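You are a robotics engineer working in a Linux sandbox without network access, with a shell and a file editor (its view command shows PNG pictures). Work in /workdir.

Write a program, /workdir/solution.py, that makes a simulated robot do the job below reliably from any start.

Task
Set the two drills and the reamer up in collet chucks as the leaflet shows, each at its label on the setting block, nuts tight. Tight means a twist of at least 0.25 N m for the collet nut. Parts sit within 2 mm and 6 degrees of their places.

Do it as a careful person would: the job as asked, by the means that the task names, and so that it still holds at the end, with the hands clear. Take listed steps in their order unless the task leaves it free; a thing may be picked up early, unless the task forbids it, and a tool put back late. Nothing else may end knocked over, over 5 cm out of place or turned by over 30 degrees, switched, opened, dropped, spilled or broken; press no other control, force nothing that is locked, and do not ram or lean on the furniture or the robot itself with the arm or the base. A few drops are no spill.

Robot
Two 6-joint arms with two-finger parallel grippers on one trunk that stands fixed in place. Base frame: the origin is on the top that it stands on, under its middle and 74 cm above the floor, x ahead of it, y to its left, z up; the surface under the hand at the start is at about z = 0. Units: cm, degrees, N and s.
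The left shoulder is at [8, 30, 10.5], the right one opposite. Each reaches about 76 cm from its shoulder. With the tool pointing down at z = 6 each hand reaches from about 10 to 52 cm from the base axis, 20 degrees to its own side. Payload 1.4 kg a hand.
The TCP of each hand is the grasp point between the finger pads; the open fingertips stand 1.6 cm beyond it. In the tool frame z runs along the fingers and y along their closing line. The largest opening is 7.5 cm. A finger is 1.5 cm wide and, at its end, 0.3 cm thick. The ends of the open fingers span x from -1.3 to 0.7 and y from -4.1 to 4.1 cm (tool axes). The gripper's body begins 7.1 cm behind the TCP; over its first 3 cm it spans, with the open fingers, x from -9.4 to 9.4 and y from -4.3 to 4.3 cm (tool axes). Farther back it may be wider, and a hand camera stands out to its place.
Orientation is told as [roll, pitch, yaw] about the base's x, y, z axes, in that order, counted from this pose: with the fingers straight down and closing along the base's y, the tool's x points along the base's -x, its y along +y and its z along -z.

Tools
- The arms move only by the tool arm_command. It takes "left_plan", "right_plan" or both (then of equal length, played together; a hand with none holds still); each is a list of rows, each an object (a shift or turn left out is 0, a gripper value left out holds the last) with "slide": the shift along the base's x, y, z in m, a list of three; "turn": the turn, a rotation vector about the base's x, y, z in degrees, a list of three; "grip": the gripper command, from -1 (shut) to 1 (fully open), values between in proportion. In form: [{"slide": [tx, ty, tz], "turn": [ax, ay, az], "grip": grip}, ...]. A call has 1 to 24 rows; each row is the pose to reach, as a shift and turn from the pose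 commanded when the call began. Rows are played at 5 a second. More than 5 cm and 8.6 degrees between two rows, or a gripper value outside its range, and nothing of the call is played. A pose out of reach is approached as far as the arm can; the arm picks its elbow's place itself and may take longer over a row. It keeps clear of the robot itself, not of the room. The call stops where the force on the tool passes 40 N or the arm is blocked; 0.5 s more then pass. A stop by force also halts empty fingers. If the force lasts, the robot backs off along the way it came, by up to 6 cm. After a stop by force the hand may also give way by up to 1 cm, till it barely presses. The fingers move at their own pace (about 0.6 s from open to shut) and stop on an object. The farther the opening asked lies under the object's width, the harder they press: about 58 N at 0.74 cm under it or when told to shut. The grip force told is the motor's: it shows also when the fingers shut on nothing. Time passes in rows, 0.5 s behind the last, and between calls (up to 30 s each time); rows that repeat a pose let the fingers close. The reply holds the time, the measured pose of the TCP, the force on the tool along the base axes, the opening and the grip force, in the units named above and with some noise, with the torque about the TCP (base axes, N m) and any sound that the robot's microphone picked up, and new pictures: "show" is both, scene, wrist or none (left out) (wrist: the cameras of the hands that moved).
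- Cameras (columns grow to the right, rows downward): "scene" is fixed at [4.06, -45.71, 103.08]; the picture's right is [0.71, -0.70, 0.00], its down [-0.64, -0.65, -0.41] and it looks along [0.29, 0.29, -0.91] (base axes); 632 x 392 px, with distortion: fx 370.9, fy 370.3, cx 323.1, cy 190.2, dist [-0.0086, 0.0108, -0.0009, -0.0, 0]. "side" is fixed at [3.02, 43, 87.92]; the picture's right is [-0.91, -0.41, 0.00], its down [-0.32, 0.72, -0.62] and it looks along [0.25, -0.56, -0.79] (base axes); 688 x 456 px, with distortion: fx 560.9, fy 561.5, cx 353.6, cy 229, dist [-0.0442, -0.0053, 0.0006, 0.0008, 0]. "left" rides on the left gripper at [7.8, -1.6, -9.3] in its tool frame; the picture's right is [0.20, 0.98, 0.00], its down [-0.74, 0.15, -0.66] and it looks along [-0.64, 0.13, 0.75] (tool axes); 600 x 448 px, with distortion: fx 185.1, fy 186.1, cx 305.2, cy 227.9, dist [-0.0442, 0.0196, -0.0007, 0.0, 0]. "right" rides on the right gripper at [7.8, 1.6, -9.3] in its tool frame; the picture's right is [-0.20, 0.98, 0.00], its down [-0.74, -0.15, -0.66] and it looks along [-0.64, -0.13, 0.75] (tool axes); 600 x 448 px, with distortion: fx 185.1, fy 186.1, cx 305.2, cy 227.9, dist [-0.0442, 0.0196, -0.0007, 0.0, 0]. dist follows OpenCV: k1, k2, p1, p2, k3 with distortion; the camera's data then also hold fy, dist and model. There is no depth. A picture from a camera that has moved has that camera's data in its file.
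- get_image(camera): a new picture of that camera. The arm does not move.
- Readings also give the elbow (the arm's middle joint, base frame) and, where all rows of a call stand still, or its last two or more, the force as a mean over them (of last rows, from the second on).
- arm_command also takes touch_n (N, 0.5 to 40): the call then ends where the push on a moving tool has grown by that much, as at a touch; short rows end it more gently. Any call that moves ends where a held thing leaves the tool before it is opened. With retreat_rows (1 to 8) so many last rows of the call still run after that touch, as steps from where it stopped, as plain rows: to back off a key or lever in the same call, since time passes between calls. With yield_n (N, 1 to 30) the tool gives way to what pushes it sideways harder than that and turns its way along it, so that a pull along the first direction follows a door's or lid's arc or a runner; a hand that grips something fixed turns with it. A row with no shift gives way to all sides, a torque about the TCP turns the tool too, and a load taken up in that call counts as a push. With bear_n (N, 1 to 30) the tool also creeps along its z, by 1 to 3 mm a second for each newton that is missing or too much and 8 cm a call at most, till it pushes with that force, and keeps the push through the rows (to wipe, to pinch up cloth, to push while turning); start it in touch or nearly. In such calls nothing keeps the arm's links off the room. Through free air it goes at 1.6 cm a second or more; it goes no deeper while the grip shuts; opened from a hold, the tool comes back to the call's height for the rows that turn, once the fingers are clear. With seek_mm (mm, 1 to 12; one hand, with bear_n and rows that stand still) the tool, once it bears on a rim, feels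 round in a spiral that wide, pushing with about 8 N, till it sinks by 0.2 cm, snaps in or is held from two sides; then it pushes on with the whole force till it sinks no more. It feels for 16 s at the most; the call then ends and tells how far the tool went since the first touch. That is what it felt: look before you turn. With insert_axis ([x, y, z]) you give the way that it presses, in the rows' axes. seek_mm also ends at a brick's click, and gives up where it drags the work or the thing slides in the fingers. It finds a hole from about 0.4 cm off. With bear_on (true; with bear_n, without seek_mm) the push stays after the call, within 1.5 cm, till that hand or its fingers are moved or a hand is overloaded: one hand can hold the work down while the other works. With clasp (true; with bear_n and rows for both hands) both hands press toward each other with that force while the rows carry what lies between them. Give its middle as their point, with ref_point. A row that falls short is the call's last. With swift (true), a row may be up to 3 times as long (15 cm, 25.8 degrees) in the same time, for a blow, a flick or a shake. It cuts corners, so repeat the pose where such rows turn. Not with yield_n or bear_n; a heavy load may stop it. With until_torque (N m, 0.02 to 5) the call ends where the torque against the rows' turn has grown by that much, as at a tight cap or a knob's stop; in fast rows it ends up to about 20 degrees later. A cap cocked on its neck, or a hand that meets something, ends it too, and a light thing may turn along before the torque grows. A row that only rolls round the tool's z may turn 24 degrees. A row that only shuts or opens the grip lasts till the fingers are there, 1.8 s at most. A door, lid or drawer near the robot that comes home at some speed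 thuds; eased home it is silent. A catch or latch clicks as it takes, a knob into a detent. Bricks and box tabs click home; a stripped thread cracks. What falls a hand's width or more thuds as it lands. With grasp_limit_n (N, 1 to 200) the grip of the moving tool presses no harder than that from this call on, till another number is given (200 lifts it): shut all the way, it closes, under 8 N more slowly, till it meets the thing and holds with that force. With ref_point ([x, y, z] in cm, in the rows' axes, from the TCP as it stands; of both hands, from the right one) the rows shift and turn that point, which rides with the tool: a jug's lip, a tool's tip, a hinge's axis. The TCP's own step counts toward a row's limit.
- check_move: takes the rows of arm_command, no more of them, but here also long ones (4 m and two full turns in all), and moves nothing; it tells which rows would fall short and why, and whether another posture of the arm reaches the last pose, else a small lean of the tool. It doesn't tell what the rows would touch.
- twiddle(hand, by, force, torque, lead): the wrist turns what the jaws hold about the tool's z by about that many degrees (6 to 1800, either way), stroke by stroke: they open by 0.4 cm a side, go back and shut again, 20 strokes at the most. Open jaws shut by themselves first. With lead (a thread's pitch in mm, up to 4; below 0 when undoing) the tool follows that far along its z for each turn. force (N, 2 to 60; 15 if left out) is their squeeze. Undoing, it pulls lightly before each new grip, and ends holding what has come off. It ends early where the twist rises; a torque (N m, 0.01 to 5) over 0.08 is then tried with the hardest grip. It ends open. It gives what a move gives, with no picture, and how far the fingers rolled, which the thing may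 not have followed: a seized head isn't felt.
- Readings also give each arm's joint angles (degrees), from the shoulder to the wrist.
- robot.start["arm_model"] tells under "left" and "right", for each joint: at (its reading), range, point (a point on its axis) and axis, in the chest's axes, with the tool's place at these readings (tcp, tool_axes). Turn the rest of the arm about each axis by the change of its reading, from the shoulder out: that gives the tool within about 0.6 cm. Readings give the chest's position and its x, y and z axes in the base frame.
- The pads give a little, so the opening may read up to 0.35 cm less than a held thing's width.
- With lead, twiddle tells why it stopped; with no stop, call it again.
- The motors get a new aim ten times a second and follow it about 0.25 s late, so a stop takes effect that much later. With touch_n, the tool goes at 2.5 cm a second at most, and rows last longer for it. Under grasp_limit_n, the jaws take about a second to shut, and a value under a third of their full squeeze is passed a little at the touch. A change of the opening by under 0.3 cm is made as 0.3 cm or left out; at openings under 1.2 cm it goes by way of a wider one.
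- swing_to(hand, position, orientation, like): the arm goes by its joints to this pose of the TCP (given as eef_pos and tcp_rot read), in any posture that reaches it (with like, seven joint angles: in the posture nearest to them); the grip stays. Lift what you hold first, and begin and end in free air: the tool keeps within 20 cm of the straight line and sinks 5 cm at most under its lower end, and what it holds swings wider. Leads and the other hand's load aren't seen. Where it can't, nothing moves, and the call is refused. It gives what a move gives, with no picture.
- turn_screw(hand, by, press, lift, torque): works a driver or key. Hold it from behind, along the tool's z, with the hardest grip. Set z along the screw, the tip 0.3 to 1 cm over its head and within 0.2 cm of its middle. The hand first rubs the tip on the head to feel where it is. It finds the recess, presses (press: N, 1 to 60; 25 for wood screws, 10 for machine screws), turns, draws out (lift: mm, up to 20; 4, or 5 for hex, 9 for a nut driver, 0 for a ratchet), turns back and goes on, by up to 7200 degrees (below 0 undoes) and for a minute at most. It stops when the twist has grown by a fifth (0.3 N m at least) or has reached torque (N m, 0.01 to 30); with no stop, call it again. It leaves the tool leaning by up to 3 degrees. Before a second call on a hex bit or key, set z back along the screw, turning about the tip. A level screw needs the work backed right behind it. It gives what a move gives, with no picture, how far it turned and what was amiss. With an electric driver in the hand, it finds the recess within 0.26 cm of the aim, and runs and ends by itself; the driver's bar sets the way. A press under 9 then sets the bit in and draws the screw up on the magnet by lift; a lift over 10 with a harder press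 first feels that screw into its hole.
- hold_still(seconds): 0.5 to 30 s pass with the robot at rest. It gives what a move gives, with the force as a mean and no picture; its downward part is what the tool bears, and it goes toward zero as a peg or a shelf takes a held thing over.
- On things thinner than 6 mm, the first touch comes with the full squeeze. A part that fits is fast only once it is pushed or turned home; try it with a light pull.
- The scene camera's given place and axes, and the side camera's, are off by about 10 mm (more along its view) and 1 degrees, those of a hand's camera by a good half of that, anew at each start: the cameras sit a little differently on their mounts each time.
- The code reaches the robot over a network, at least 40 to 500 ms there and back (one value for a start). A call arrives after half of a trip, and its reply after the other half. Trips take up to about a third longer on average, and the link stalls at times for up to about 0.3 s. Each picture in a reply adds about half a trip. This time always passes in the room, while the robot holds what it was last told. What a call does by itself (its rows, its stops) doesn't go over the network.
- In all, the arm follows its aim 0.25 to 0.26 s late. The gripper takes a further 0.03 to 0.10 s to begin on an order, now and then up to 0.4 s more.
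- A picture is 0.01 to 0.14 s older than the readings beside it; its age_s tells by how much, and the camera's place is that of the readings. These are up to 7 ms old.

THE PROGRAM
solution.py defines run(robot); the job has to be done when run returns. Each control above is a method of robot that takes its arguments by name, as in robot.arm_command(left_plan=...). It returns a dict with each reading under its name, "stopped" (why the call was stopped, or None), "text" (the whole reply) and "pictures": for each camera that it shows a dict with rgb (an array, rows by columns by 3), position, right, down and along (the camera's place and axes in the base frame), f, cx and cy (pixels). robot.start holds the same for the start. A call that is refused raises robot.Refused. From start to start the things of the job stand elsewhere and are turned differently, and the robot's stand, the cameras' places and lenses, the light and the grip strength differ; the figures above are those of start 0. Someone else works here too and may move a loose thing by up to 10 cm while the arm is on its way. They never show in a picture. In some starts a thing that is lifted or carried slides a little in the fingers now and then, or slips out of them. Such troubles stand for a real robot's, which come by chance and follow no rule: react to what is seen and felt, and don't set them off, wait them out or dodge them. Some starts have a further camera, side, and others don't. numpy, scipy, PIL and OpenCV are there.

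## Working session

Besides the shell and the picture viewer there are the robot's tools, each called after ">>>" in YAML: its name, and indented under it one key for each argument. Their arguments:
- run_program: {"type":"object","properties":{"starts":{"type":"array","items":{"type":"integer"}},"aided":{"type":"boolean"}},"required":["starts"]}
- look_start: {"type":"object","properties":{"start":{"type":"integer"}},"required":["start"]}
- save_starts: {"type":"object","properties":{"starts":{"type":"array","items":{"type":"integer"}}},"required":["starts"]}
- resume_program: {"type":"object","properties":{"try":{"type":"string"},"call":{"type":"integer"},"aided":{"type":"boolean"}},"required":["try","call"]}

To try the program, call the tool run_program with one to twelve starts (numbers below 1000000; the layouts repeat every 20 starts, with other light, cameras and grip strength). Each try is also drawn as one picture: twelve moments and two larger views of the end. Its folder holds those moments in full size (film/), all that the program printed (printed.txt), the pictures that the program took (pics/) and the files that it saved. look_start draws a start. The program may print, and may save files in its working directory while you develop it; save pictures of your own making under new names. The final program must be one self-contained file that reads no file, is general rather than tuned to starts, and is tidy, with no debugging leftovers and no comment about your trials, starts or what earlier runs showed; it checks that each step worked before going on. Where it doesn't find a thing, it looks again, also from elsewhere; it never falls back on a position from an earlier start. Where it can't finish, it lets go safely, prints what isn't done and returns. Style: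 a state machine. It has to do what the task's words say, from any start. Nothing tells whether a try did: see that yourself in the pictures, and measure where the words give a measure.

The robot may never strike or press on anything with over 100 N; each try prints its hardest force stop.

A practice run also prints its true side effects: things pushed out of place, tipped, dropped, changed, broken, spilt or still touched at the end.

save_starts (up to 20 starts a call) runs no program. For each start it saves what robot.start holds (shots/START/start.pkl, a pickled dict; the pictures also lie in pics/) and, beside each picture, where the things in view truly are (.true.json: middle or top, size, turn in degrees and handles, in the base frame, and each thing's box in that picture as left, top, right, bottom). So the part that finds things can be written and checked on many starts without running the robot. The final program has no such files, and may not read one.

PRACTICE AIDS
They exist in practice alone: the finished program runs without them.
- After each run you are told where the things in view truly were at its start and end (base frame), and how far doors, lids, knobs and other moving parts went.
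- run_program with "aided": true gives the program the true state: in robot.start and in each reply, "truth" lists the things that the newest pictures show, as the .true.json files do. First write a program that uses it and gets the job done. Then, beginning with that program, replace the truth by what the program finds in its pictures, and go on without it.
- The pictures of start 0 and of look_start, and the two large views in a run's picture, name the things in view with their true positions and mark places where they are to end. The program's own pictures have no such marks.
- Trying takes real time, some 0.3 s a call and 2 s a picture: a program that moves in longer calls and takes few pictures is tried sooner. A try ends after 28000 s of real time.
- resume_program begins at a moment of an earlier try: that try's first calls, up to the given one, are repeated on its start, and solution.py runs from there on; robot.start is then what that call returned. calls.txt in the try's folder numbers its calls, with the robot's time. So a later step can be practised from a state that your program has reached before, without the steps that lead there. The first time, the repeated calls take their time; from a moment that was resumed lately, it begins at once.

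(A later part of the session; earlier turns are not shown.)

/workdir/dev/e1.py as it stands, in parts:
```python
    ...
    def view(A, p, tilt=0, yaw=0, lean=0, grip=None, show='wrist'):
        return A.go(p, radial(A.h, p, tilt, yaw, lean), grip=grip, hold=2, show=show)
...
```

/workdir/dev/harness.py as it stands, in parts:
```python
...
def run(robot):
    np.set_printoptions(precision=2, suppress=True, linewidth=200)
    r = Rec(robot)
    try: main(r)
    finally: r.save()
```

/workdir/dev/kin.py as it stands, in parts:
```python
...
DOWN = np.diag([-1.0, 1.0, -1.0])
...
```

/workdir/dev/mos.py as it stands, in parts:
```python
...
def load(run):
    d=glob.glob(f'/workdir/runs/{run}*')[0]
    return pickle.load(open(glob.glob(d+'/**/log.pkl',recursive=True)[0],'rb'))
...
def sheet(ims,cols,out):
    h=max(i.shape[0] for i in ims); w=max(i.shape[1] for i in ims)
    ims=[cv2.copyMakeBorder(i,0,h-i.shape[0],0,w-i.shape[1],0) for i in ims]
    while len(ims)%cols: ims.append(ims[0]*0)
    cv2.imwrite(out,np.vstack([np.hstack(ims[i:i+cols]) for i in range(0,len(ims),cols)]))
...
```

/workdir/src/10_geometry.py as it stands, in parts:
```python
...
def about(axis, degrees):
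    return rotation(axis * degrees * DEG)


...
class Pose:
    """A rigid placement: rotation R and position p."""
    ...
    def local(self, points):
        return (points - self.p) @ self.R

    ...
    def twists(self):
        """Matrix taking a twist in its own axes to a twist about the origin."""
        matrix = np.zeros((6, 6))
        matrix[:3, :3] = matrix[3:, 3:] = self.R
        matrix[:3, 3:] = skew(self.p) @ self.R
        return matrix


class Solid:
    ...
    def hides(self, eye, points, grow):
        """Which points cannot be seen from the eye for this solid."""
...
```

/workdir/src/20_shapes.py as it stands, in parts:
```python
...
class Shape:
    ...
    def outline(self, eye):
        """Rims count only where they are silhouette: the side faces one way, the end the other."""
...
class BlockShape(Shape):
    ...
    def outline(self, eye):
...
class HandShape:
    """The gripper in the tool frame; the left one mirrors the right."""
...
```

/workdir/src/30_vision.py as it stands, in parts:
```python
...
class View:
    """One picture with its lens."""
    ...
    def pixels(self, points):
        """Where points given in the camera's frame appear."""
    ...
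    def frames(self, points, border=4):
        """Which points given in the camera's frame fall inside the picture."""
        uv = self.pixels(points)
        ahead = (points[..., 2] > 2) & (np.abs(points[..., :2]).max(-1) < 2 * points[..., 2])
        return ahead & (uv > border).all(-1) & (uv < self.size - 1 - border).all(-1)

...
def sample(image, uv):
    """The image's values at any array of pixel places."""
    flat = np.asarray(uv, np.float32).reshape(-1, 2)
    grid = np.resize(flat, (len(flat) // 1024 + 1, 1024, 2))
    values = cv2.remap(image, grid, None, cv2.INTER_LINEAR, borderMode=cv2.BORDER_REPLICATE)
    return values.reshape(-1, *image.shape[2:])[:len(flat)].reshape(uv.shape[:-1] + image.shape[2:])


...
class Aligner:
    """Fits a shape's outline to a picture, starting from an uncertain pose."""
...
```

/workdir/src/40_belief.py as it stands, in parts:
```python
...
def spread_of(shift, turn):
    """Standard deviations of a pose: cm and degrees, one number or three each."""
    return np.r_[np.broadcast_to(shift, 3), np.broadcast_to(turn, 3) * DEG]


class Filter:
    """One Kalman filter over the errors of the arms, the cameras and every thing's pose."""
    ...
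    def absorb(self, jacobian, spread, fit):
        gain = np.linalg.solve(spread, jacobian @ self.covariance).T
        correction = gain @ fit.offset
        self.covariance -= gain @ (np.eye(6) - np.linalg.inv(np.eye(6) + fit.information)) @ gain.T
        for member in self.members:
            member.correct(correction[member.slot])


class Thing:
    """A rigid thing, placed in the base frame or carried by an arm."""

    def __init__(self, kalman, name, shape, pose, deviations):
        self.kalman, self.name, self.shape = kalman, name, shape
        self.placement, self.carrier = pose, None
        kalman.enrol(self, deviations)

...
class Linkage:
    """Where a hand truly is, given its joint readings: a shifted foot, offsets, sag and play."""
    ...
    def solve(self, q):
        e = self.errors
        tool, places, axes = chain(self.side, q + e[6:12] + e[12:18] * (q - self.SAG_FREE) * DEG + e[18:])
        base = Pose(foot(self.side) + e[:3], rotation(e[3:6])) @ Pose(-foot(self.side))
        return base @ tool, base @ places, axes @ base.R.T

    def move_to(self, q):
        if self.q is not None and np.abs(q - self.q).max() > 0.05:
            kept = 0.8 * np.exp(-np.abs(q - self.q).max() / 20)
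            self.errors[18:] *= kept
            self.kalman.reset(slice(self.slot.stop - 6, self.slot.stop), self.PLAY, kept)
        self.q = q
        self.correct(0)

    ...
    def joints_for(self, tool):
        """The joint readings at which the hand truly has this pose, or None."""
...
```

View /workdir/v/o.png

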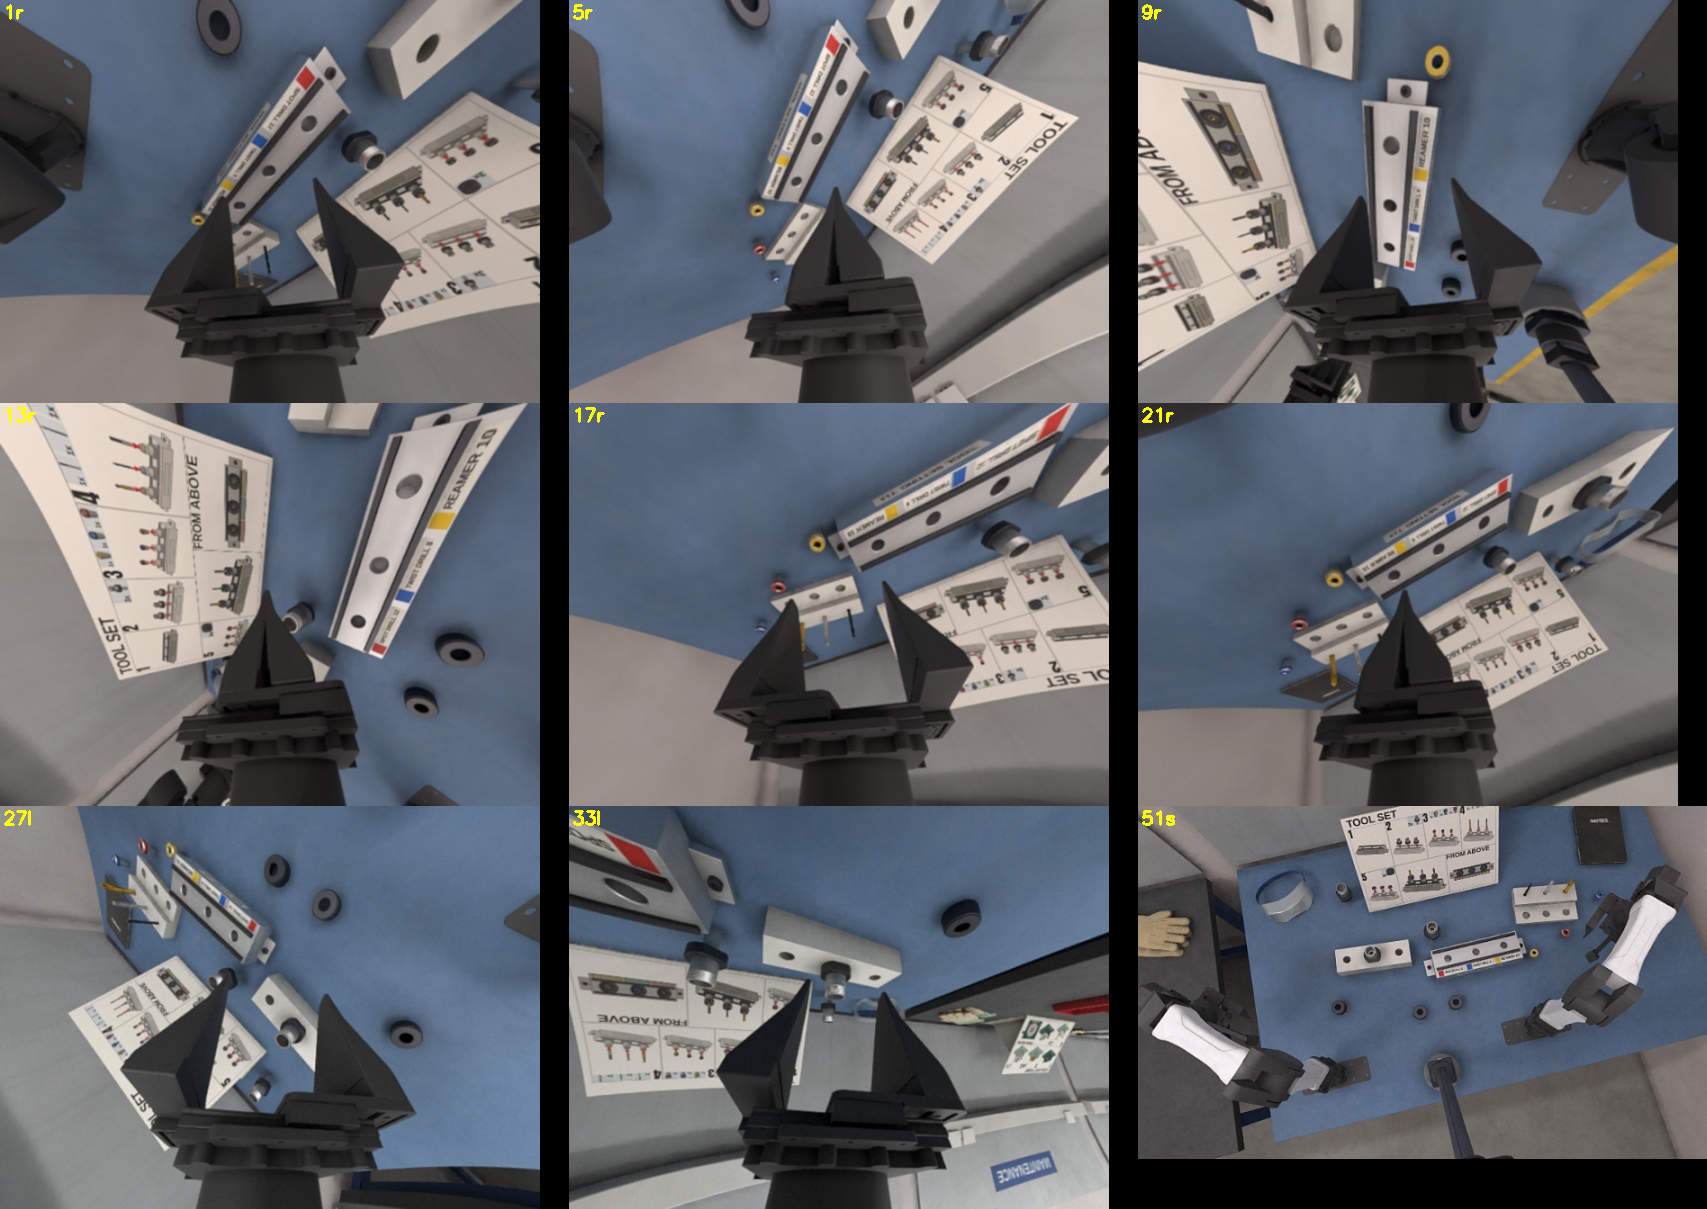

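```bash
cd /workdir && cat > src/50_cell.py <<'E'
# ---------------------------------------------------------------- the robot in its cell

class Setback(Exception):
    """A step did not go as it should."""


def camera_pose(picture):
    axes = np.array([picture['right'], picture['down'], picture['along']], float).T
    left, _, right = np.linalg.svd(axes)
    return Pose(picture['position'], left @ right)


class Arm:
    """One arm: its readings, where its hand truly is, and its commands in true poses."""

    def __init__(self, cell, name):
        self.cell, self.name, self.side = cell, name, SIDES[name]
        self.linkage = Linkage(cell.kalman, self.side)
        self.read(cell.robot.start)
        self.hand = Thing(cell.kalman, 'hand', HandShape(self.side), Pose(), np.zeros(6), self.linkage)
        mount = self.reading.inverse @ camera_pose(cell.robot.start['pictures'][name])
        self.camera = Thing(cell.kalman, name, None, mount, spread_of((0.45, 0.45, 0.6), 0.45), self.linkage)
        self.held = None

    @property
    def pose(self):
        return self.linkage.pose

    def read(self, reply):
        roll, pitch, yaw = reply[self.name + '_tcp_rot']
        self.reading = Pose(reply[self.name + '_eef_pos'], about(Z, yaw) @ about(Y, pitch) @ about(X, roll) @ DOWN)
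        self.width = reply[self.name + '_width']
        self.force = np.array(reply.get(self.name + '_mean force', reply[self.name + '_contact_force']), float)
        self.torque = np.array(reply[self.name + '_wrist_torque'], float)
        q = joints_for(self.side, self.reading)
        self.linkage.move_to(np.delete(reply[self.name + '_joint angles'], 2) if q is None else q)


class Cell:
    """The robot, the things around it, and all that is known about where they are."""

    def __init__(self, robot):
        self.robot, self.kalman, self.things = robot, Filter(), []
        self.arms = [Arm(self, name) for name in SIDES]
        self.left, self.right = self.arms
        self.cameras = {arm.name: arm.camera for arm in self.arms}
        for name, picture in robot.start['pictures'].items():
            if name not in self.cameras:
                self.cameras[name] = Thing(self.kalman, name, None, camera_pose(picture),
                                           spread_of((0.9, 0.9, 1.3), 0.7))
        self.views = {}
        self.take(robot.start)

    def take(self, reply):
        for arm in self.arms:
            arm.read(reply)
            arm.hand.shape.width = arm.width
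        self.views = {name: View(self.cameras[name], picture)
                      for name, picture in (reply.get('pictures') or {}).items()}
        return reply

    def add(self, name, shape, pose, deviations):
        self.things.append(Thing(self.kalman, name, shape, pose, deviations))
        return self.things[-1]

    def hidden(self, camera, points, but=()):
        """Which points of the base frame the camera cannot see for hands, arms and things."""
        eye, hidden = camera.pose.p, np.zeros(len(points), bool)
        for arm in self.arms:
            if arm.hand not in but:
                grow = 0.12 if camera is arm.camera else 1.5
                hidden |= arm.hand.shape.hides(arm.pose.local(eye), arm.pose.local(points), grow)
        sights = points - eye
        lengths = (sights ** 2).sum(1)
        for thing in self.things:
            if thing in but:
                continue
            centre = thing.centre - eye
            nearest = sights * np.clip(sights @ centre / lengths, 0, 1)[:, None]
            if ((nearest - centre) ** 2).sum(1).min() < thing.shape.reach ** 2:
                pose = thing.pose
                for solid in thing.shape.solids:
                    hidden |= solid.hides(pose.local(eye), pose.local(points), -0.03)
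        return hidden

    def align(self, view, thing):
        """Lay a thing's outline over a picture. Gives the fit and the means to accept it."""
        camera = view.camera
        jacobian = np.linalg.solve(thing.pose.twists(), thing.jacobian() - camera.jacobian())
        spread = self.kalman.spread(jacobian)

        def hidden(pose, points):
            if isinstance(thing.shape, HandShape):
                return self.hidden(camera, camera.pose @ pose @ points, [thing])
            covered = self.hidden(camera, camera.pose @ pose @ points, [thing])
            for solid in thing.shape.solids:
                covered |= solid.hides(pose.local(np.zeros(3)), points, -0.07)
            return covered

        fit = Aligner(view, thing.shape, camera.pose.inverse @ thing.pose, spread, hidden).run()
        return fit, lambda: self.kalman.absorb(jacobian, spread, fit)

    def measure(self, view, thing, least=0.5):
        """Improve the belief by a thing's look in a picture; None if it is not seen there."""
        fit, accept = self.align(view, thing)
        if fit is None or fit.support < least or fit.length < 25:
            return None
        accept()
        return fit
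E
python3 - <<'E'
import re
p='/workdir/src/40_belief.py'
s=open(p).read()
s=s.replace("""    def __init__(self, kalman, name, shape, pose, deviations):
        self.kalman, self.name, self.shape = kalman, name, shape
        self.placement, self.carrier = pose, None""","""    def __init__(self, kalman, name, shape, placement, deviations, carrier=None):
        self.kalman, self.name, self.shape = kalman, name, shape
        self.placement, self.carrier = placement, carrier""")
open(p,'w').write(s)
E
cat > dev/lib.py <<'E'
# loads src/*.py into this namespace + debug helpers
import glob as _g, sys, pickle, time
for _f in sorted(_g.glob('/workdir/src/*.py')):
    exec(compile(open(_f).read(), _f, 'exec'))
sys.path.insert(0,'/workdir/dev')
from mos import load, sheet
np.set_printoptions(precision=2, suppress=True, linewidth=200)
class Fake:
    def __init__(self, start): self.start = start
def overlay(cell, view, things, k=2, crop=None, pad=25):
    im = np.clip(view.image*1.25,0,255).astype(np.uint8)[:, :, ::-1]
    allu=[]
    pts=[]
    for t in things:
        P = view.camera.pose.inverse @ t.pose
        e = t.shape.outline(P.local(np.zeros(3)))
        e = e[view.frames(P @ e[:, :3])]
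        if not len(e): continue
        h = cell.hidden(view.camera, t.pose @ e[:, :3], [t])
        for s in getattr(t.shape,'solids',[]): h |= s.hides(P.local(np.zeros(3)), e[:, :3], -0.07)
        u = view.pixels(P @ e[~h, :3]); pts.append(u)
        u2 = view.pixels(P @ (e[~h, :3]+0.01*e[~h,3:6])); 
        if crop is t: allu.append(view.pixels(P @ e[:, :3]))
    x0=y0=0
    if allu:
        a=np.vstack(allu); c=(a.min(0)+a.max(0))/2; r=(a.max(0)-a.min(0)).max()/2+pad
        x0,y0=(c-r).astype(int); n=int(2*r)
        im=cv2.copyMakeBorder(im,400,400,400,400,0)[y0+400:y0+400+n,x0+400:x0+400+n]
        k=k/n
    im = cv2.resize(im, None, fx=k, fy=k, interpolation=cv2.INTER_CUBIC)
    for u in pts:
        for x, y in u: cv2.circle(im, (int(((x-x0+.5)*k-.5)*8), int(((y-y0+.5)*k-.5)*8)), 9, (0,255,0), -1, cv2.LINE_AA, 3)
    return im
def label(im,s):
    cv2.putText(im,s,(3,14),0,0.45,(0,0,0),3); cv2.putText(im,s,(3,14),0,0.45,(0,255,255),1); return im
E
python3 - <<'E'
import sys; sys.path.insert(0,'/workdir/dev')
from mos import *
L=load('004_start8')
for t in L[0][2]['truth']: print(t)
E
cat dev/t6.py | head -50; grep -n "def from_truth" -A32 dev/ba.py
```

```text
{'name': 'collet chuck', 'centre': [58.6, 16.2, 4.5], 'size': [5.0, 4.2, 9.0], 'yaw': 19.0, 'tilt': 0, 'foot_top_z': [0.0, 9.0]}
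{'name': 'large collet', 'centre': [30.8, -46.0, 1.8], 'size': [2.6, 2.6, 3.5], 'yaw': -153.0, 'tilt': 0, 'foot_top_z': [0.0, 3.5]}
{'name': 'spot drill', 'centre': [43.4, -49.9, 5.7], 'size': [1.2, 1.2, 10.5], 'yaw': -99.0, 'tilt': 0, 'foot_top_z': [0.4, 10.9]}
{'name': 'collet chuck', 'centre': [37.1, 11.8, 5.1], 'size': [5.0, 4.2, 9.0], 'yaw': -95.0, 'tilt': 0, 'foot_top_z': [0.6, 9.6]}
{'name': 'small collet', 'centre': [39.9, -60.0, 1.8], 'size': [2.6, 2.6, 3.5], 'yaw': -97.0, 'tilt': 0, 'foot_top_z': [0.0, 3.5]}
{'name': 'twist drill', 'centre': [45.4, -37.6, 5.7], 'size': [0.8, 0.8, 10.5], 'yaw': -99.0, 'tilt': 0, 'foot_top_z': [0.4, 10.9]}
{'name': 'collet chuck', 'centre': [40.2, -7.0, 4.5], 'size': [5.0, 4.2, 9.0], 'yaw': 49.0, 'tilt': 0, 'foot_top_z': [0.0, 9.0]}
{'name': 'medium collet', 'centre': [26.9, -34.9, 1.8], 'size': [2.6, 2.6, 3.5], 'yaw': 178.0, 'tilt': 0, 'foot_top_z': [0.0, 3.5]}
{'name': 'reamer', 'centre': [44.4, -43.7, 5.7], 'size': [1.0, 1.0, 10.5], 'yaw': -99.0, 'tilt': 0, 'foot_top_z': [0.4, 10.9]}
{'name': 'collet nut', 'centre': [25.0, 25.1, 1.3], 'size': [4.1, 4.1, 2.5], 'yaw': -81.0, 'tilt': 0, 'foot_top_z': [0.0, 2.5]}
{'name': 'collet nut', 'centre': [17.9, 2.1, 1.3], 'size': [4.1, 4.1, 2.5], 'yaw': -140.0, 'tilt': 0, 'foot_top_z': [0.0, 2.5]}
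{'name': 'collet nut', 'centre': [18.2, -8.8, 1.3], 'size': [4.1, 4.1, 2.5], 'yaw': 173.0, 'tilt': 0, 'foot_top_z': [0.0, 2.5]}
{'name': 'drill stand', 'centre': [41.4, -43.3, 1.7], 'size': [19.0, 11.0, 3.4], 'yaw': -99.0, 'tilt': 0, 'foot_top_z': [0.0, 3.4]}
{'name': 'chuck stand', 'centre': [37.1, 11.8, 2.3], 'size': [22.0, 7.0, 4.6], 'yaw': -95.0, 'tilt': 0, 'foot_top_z': [0.0, 4.6]}
{'name': 'safety goggles', 'centre': [64.0, 35.0, 3.7], 'size': [16.4, 15.9, 7.6], 'yaw': -70.0, 'tilt': 1, 'foot_top_z': [-0.1, 7.6]}
{'name': 'notebook', 'centre': [61.0, -68.0, 0.7], 'size': [15.5, 21.0, 1.3], 'yaw': -102.0, 'tilt': 0, 'foot_top_z': [0.0, 1.3]}
from ba import *
from scipy.optimize import least_squares
import sys
g=pickle.load(open('t3.pkl','rb'))[0]
def find_block(v):
    im=cv2.GaussianBlur(v.img,(0,0),.7)+3; r,gr,b=[im[...,i] for i in range(3)]
    maps=[np.log(r/np.maximum(gr,b)),np.log(b/np.maximum(r,gr)),np.log(np.minimum(r,gr)/b)]
    X=np.stack(np.meshgrid(np.arange(15,55,.3),np.arange(-40,10,.3)),-1).reshape(-1,2); best=(-9,)
    for yaw in range(-130,-20,2):
        R=rz(yaw); s=[v.sample(v.project(np.c_[X,0*X[:,0]]+R@[k*8.5-3,-3.94,4.8]).reshape(134,-1,2),maps[k+1]).ravel() for k in(-1,0,1)]
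        s=np.min(s,0)+.2*np.sum(s,0); j=s.argmax()
        if s[j]>best[0]: best=(s[j],X[j],yaw)
    return best
out={}
for run in['004_start1','004_start4','004_start8','004_start10']:
    log=load(run); tr={}
    for n,k,o in log:
        for t in o.get('truth',[]): tr[(t['name'],tuple(t['centre']))]=t
    B=from_truth(tr.values()); V=[make_view(log,i,c) for (i,c) in pics(log) if i>0 or c in SIDE]
    S=[v for v in V if not v.hand]
    for v in S:
        best=None
        for du in(-8,0,8):
          for dv in(-8,0,8):
            v.pos=v.pos0.copy(); v.R=v.R0@rotv(np.array([du,dv,0])/v.f[0]); r=adjust([v],B,g,[],[6,5,3,3,2,1.5,1],False,(1.5,.02))
            if best is None or r[1]>best[0]: best=(r[1],v.pos,v.R)
        _,v.pos,v.R=best
    s,p,yaw=find_block(S[0]); blk=Body('block',block,(*p,0),rz(yaw),[2,2,1e-4,1e-5,1e-5,.1]); B.append(blk); adjust(S,B,g,[],[2,2,1,1],True,(1.5,.02)); print(run,s,blk.p,np.degrees(rvec(blk.R)))
    for h in SIDE:
        H=[v for v in V if v.hand==h]
        def model(x,v):
            q=ik(v.hand,v.tp,v.tR); p,R,_=fk(v.hand,q+x[6:12]); cp=p+R@(v.cam_p+x[12:15]); cR=R@rotv(np.radians(x[15:18]))@v.cam_R
            b=np.array([6,30*SIDE[h],0]); Rb=rotv(np.radians(x[3:6])); return b+Rb@(cp-b)+x[:3],Rb@cR
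        res=lambda x,H:np.array([np.r_[(v.pos-model(x,v)[0])@v.tR,np.degrees(rvec(v.R@model(x,v)[1].T))@v.tR] for v in H])
        x=np.zeros(18); sig=np.r_[[.5]*3,[.5]*3,[1.5]*6,[.4]*3,[.5]*3]
        for rep in range(3):
            for v in H:
                best=None; v.cam_d=x[12:15]
                for du,dv in ([(0,0),(-10,0),(10,0),(0,10),(0,-10)] if rep==0 else [(0,0)]):
                    v.pos,v.R=model(x,v); v.R=v.R@rotv(np.array([du,dv,0])/185); r=adjust([v],B,g,[],[8,6,4,3,2,1.5,1] if rep==0 else [3,2,1.5,1,1],False,(1,.05))
                    if best is None or r[1]>best[0]: best=(r[1],v.pos,v.R,r[2][:6])
                v.n,v.pos,v.R,v.sd=best
            good=[v for v in H if v.n>120]
            x=least_squares(lambda x:np.r_[(res(x,good)/[.05,.05,.05,.2,.2,.2]).ravel(),x/sig],x,loss='cauchy',f_scale=2).x
    adjust(V,B,g,[],[1,1,.8],True,(1,.05))
    out[run]=[(v.key,v.tp,v.tR,v.cam_p,v.cam_R,v.pos,v.R,v.n,v.sd) for v in V if v.hand],[(b.name,b.p,b.R) for b in B]
pickle.dump(out,open('t6.pkl','wb'))
84:def from_truth(tr):
85-    B=[]
86-    for t in tr:
87-        if t['name'] in MODELS and t['tilt']<2:
88-            f,h=MODELS[t['name']]; p=np.array(t['centre'])-[0,0,h]
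89-            if abs(p[2])<.11: p[2]=0
90-            B.append(Body(t['name'],f,p,rz(t['yaw']),[.03,.03,1e-4 if p[2]==0 else .03,1e-5,1e-5,.005]))
91-    return B
92-def visible(v,B,g):
93-    out=[]; W=[b.world(g,v.pos) for b in B]
94-    for b,(P,T,w,_) in zip(B,W):
95-        C=(P-v.pos)@v.R; uv=v.lens(C); ok=(C[:,2]>2)&(uv>5).all(1)&(uv<[v.w-6,v.h-6]).all(1)&(np.hypot(C[:,0],C[:,1])<2.2*C[:,2])&(w[:,0]<5)&(np.linalg.norm(C,axis=1)<v.far)
96-        if ok.any():
97-            for b2,(_,_,_,S) in zip(B,W):
98-                for s in S: ok&=~hidden((v.pos-b2.p)@b2.R,(P-b2.p)@b2.R,s,-.02 if b2 is b else .03)
99-            if v.hand:
100-                for s in gripper_solids(v.width): ok&=~hidden(v.cam_p+v.cam_d,((P-v.pos)@v.R)@v.cam_R.T+v.cam_p+v.cam_d,s,.25)
101-        out.append(ok)
102-    return out,W
103-def match(v,P,T,w,sig):
104-    uv=v.project(P); t=v.project(P+T*.02)-uv; t/=np.linalg.norm(t,axis=1)[:,None]+1e-12; n=np.c_[-t[:,1],t[:,0]]
105-    k=int(max(2.5*sig,2.5)*2); s=np.arange(-k-2,k+3)*.5
106-    pr=sum(v.sample(uv[:,None]+s[None,:,None]*n[:,None]+a*t[:,None]) for a in(-1,0,1))/3
107-    gr=(pr[:,2:]-pr[:,:-2]); s=s[1:-1]
108-    m=np.where((w!=0).any(1)[:,None],np.maximum((gr*w[:,None]).sum(2),0),np.linalg.norm(gr,axis=2))
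109-    a,b,c=m[:,:-2],m[:,1:-1],m[:,2:]; s=s[1:-1]
110-    sc=np.where((b>=a)&(b>c),b/(b+12),0)*np.exp(-.5*(s/sig)**2); j=sc.argmax(1); i=np.arange(len(j))
111-    a,b,c=a[i,j],b[i,j],c[i,j]; d=s[j]+.25*(a-c)/np.minimum(a-2*b+c,-1e-6)
112-    return uv+n*np.clip(d,-50,50)[:,None],n,np.where((sc[i,j]>0)&(b>4),(b/(b+12))**2,0)
113-def make_view(log,i,c):
114-    o=log[i][2]; v=View(o['pictures'][c]); v.key=(i,c); v.hand=c if c in SIDE else None; v.far=200
115-    if v.hand:
116-        v.tp=np.array(o[c+'_eef_pos']); v.tR=from_rpy(o[c+'_tcp_rot']); v.width=o[c+'_width']; v.q=np.delete(o[c+'_joint angles'],2); v.far=40
```

```bash
cd /workdir && cat > dev/c1.py <<'E'
from lib import *
import json
def table_colour(p):
    v=View(None,p); P=camera_pose(p)
    g=np.stack(np.meshgrid(np.arange(10,58,1.),np.arange(-60,45,1.),[0.]),-1).reshape(-1,3); c=P.local(g); c=c[v.frames(c)]
    s=sample(np.asarray(p['rgb'],np.float32),v.pixels(c))+1
    s=s[s[:,2]>1.35*s[:,0]]
    return np.median(s,0),len(s)
for n in list(range(20))+[1000,1013,500002,777777]:
    st=pickle.load(open(f'/workdir/shots/{n}/start.pkl','rb'))
    print(n,[(c,table_colour(p)[0].round().astype(int).tolist()) for c,p in st['pictures'].items()])
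L=load('004_start8')
print([table_colour(o['pictures']['right'])[0].round().astype(int).tolist() for n,k,o in L[:26]])
print([o['pictures']['right']['rgb'][430:440,290:330].mean((0,1)).round().astype(int).tolist() for n,k,o in L[:26]])
E
cd dev && python3 c1.py
```

```text
0 [('scene', [73, 88, 104]), ('right', [69, 83, 97]), ('left', [77, 95, 115]), ('side', [74, 90, 107])]
1 [('scene', [79, 94, 111]), ('right', [88, 107, 124]), ('left', [75, 92, 108]), ('side', [74, 90, 105])]
2 [('scene', [80, 97, 111]), ('right', [70, 84, 96]), ('left', [77, 94, 106]), ('side', [71, 86, 99])]
3 [('scene', [74, 97, 125]), ('right', [83, 99, 122]), ('left', [88, 107, 134]), ('side', [70, 87, 112])]
4 [('scene', [88, 109, 133]), ('right', [113, 138, 168]), ('left', [98, 120, 144]), ('side', [82, 96, 115])]
5 [('scene', [54, 69, 94]), ('right', [77, 92, 106]), ('left', [79, 94, 108]), ('side', [79, 93, 108])]
6 [('scene', [69, 84, 102]), ('right', [70, 87, 107]), ('left', [78, 95, 119]), ('side', [79, 95, 115])]
7 [('scene', [61, 81, 106]), ('right', [82, 103, 128]), ('left', [75, 94, 117]), ('side', [66, 84, 104])]
8 [('scene', [77, 92, 116]), ('right', [78, 91, 111]), ('left', [82, 102, 127]), ('side', [77, 97, 121])]
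9 [('scene', [82, 101, 122]), ('right', [74, 89, 105]), ('left', [83, 99, 118]), ('side', [70, 88, 109])]
10 [('scene', [65, 78, 93]), ('right', [65, 79, 95]), ('left', [74, 92, 110]), ('side', [76, 91, 105])]
11 [('scene', [79, 102, 126]), ('right', [94, 120, 148]), ('left', [109, 154, 197]), ('side', [75, 98, 123])]
12 [('scene', [78, 95, 119]), ('right', [61, 74, 92]), ('left', [66, 81, 102]), ('side', [66, 83, 108])]
13 [('scene', [72, 85, 101]), ('right', [65, 76, 94]), ('left', [76, 91, 107]), ('side', [66, 78, 93])]
14 [('scene', [72, 86, 102]), ('right', [77, 94, 111]), ('left', [87, 103, 120]), ('side', [70, 88, 103])]
15 [('scene', [72, 87, 104]), ('right', [66, 80, 98]), ('left', [69, 83, 100]), ('side', [65, 76, 91])]
16 [('scene', [70, 84, 101]), ('right', [76, 89, 104]), ('left', [85, 101, 121]), ('side', [61, 71, 87])]
17 [('scene', [60, 74, 82]), ('right', [71, 84, 96]), ('left', [-9223372036854775808, -9223372036854775808, -9223372036854775808]), ('side', [56, 66, 78])]
18 [('scene', [70, 82, 96]), ('right', [43, 59, 91]), ('left', [79, 93, 107]), ('side', [55, 64, 76])]
19 [('scene', [78, 94, 107]), ('right', [88, 106, 122]), ('left', [86, 105, 118]), ('side', [81, 97, 110])]
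1000 [('scene', [78, 94, 110]), ('right', [71, 85, 101]), ('left', [77, 92, 105]), ('side', [76, 91, 106])]
1013 [('scene', [62, 75, 90]), ('right', [78, 90, 107]), ('left', [79, 93, 110]), ('side', [66, 80, 96])]
500002 [('scene', [83, 98, 115]), ('right', [67, 82, 100]), ('left', [85, 101, 120]), ('side', [89, 104, 123])]
777777 [('scene', [75, 92, 110]), ('right', [67, 85, 105]), ('left', [74, 92, 112]), ('side', [74, 90, 108])]
[[78, 91, 111], [75, 88, 108], [88, 103, 126], [84, 98, 119], [83, 98, 119], [87, 103, 125], [88, 103, 125], [80, 94, 115], [84, 98, 119], [89, 104, 126], [85, 100, 121], [79, 93, 114], [81, 96, 117], [85, 100, 121], [79, 93, 114], [80, 95, 115], [81, 96, 116], [83, 97, 119], [84, 99, 121], [81, 96, 117], [90, 105, 127], [79, 93, 114], [86, 100, 122], [83, 97, 118], [87, 102, 123], [80, 95, 116]]
[[33, 30, 29], [38, 36, 35], [48, 45, 44], [31, 28, 27], [34, 31, 30], [47, 44, 43], [30, 27, 27], [25, 23, 23], [33, 31, 31], [36, 33, 32], [28, 26, 25], [32, 30, 29], [27, 26, 26], [41, 38, 37], [29, 28, 28], [35, 33, 33], [32, 30, 29], [34, 31, 30], [24, 22, 22], [30, 28, 27], [31, 28, 28], [35, 33, 32], [36, 33, 32], [33, 30, 29], [34, 32, 31], [39, 37, 36]]
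numpy/_core/fromnumeric.py:3860: RuntimeWarning: Mean of empty slice.
  return _methods._mean(a, axis=axis, dtype=dtype,
numpy/_core/_methods.py:136: RuntimeWarning: invalid value encountered in divide
  ret = um.true_divide(
/workdir/dev/c1.py:11: RuntimeWarning: invalid value encountered in cast
  print(n,[(c,table_colour(p)[0].round().astype(int).tolist()) for c,p in st['pictures'].items()])
```

```bash
cd /workdir && cat > dev/c2.py <<'E'
from lib import *
def table_colour(p):
    v=View(None,p); P=camera_pose(p)
    g=np.stack(np.meshgrid(np.arange(8,56,1.),np.arange(-65,45,1.),[0.]),-1).reshape(-1,3); c=P.local(g); c=c[v.frames(c)]
    s=np.log(sample(cv2.GaussianBlur(np.asarray(p['rgb'],np.float32),(0,0),1.5),v.pixels(c))+4)
    b=s[:,2]-s[:,0]
    return np.median(s[np.abs(b-np.percentile(b,75))<0.08],0)
ims=[]
for n,c in [(0,'scene'),(17,'scene'),(18,'right'),(11,'right')]:
    p=pickle.load(open(f'/workdir/shots/{n}/start.pkl','rb'))['pictures'][c]
    l=np.log(cv2.GaussianBlur(p['rgb'].astype(np.float32),(0,0),.6)+4)-table_colour(p)
    lum=l.mean(2); warm=l[...,0]-l[...,2]; gr=l[...,1]-(l[...,0]+l[...,2])/2
    ims.append(p['rgb'][:,:,::-1].copy())
    for m,s in((lum,100),(warm,200)): ims.append(cv2.applyColorMap(np.clip(128+m*s,0,255).astype(np.uint8),cv2.COLORMAP_TURBO))
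sheet([cv2.resize(i,None,fx=.85,fy=.85) for i in ims],3,'/workdir/v/o.png')
E
cd dev && python3 c2.py
```

```text
(no output)
```

View /workdir/v/o.png

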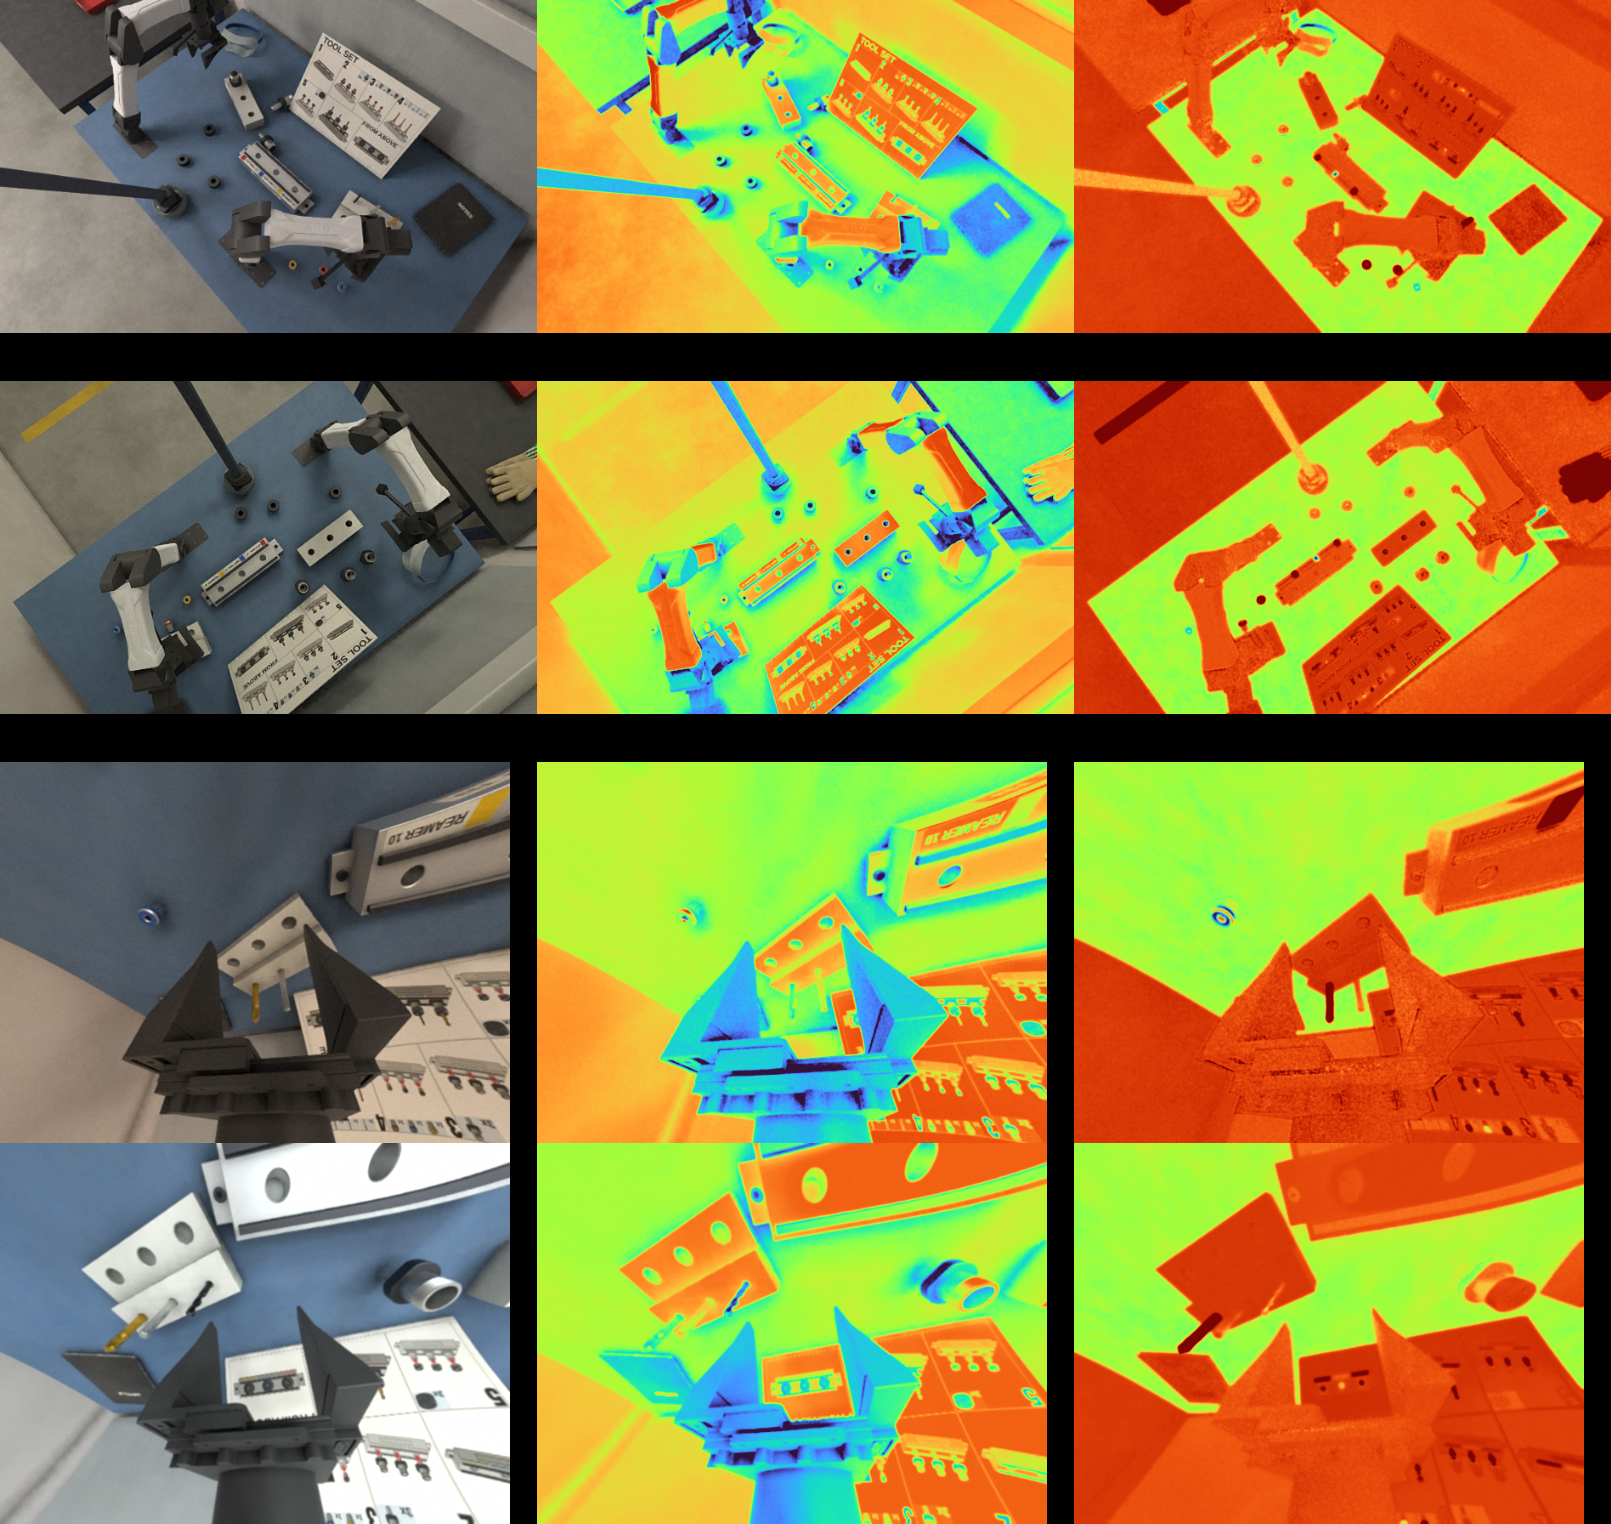

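```bash
cd /workdir && grep -n -i "leaf\|tent" dev/*.py | head; python3 - <<'E'
import pickle
d=pickle.load(open('/workdir/dev/t3.pkl','rb'))
print({k:round(float(v),2) for k,v in d[0].items()})
E
python3 dev/mos.py 003_start0 4 0.72 2 4 6 8 10 12 14 16 18 20 22 24 26 28 30 31s
```

```text
{'bH': 4.8, 'bL': 12.98, 'bF': -4.95, 'bB': 3.36, 'pitch': 8.5, 'bhole': 1.02, 'sqx': -3.02, 'sqy': -3.94, 'sqw': 0.75, 'sqh': 0.82, 'rL': 12.5, 'rH': 0.82, 'rIn': 2.22, 'rOut': 2.92, 'cpitch': 7.74, 'chole': 1.06, 'dlow': 1.53, 'dmid': -0.05, 'dpitch': 6.21, 'dhy': -3.03, 'dhole': 1.08, 'nR': 2.02, 'nH': 2.34, 'nhole': 0.84, 'kout': 1.13, 'kin0': 0.72, 'kin1': 0.52, 'kin2': 0.56, 'kz': 3.13, 'kR': 1.28, 'kR2': 1.28, 'kbot': 0.87, 'cf0': 4.1, 'cf1': 5.51, 'cfR': 2.47, 'cfF': 2.12, 'csh': 0.85, 'cb': 1.61, 'ct': 1.56, 'ct0': 7.5, 'cbore': 1.24}
```

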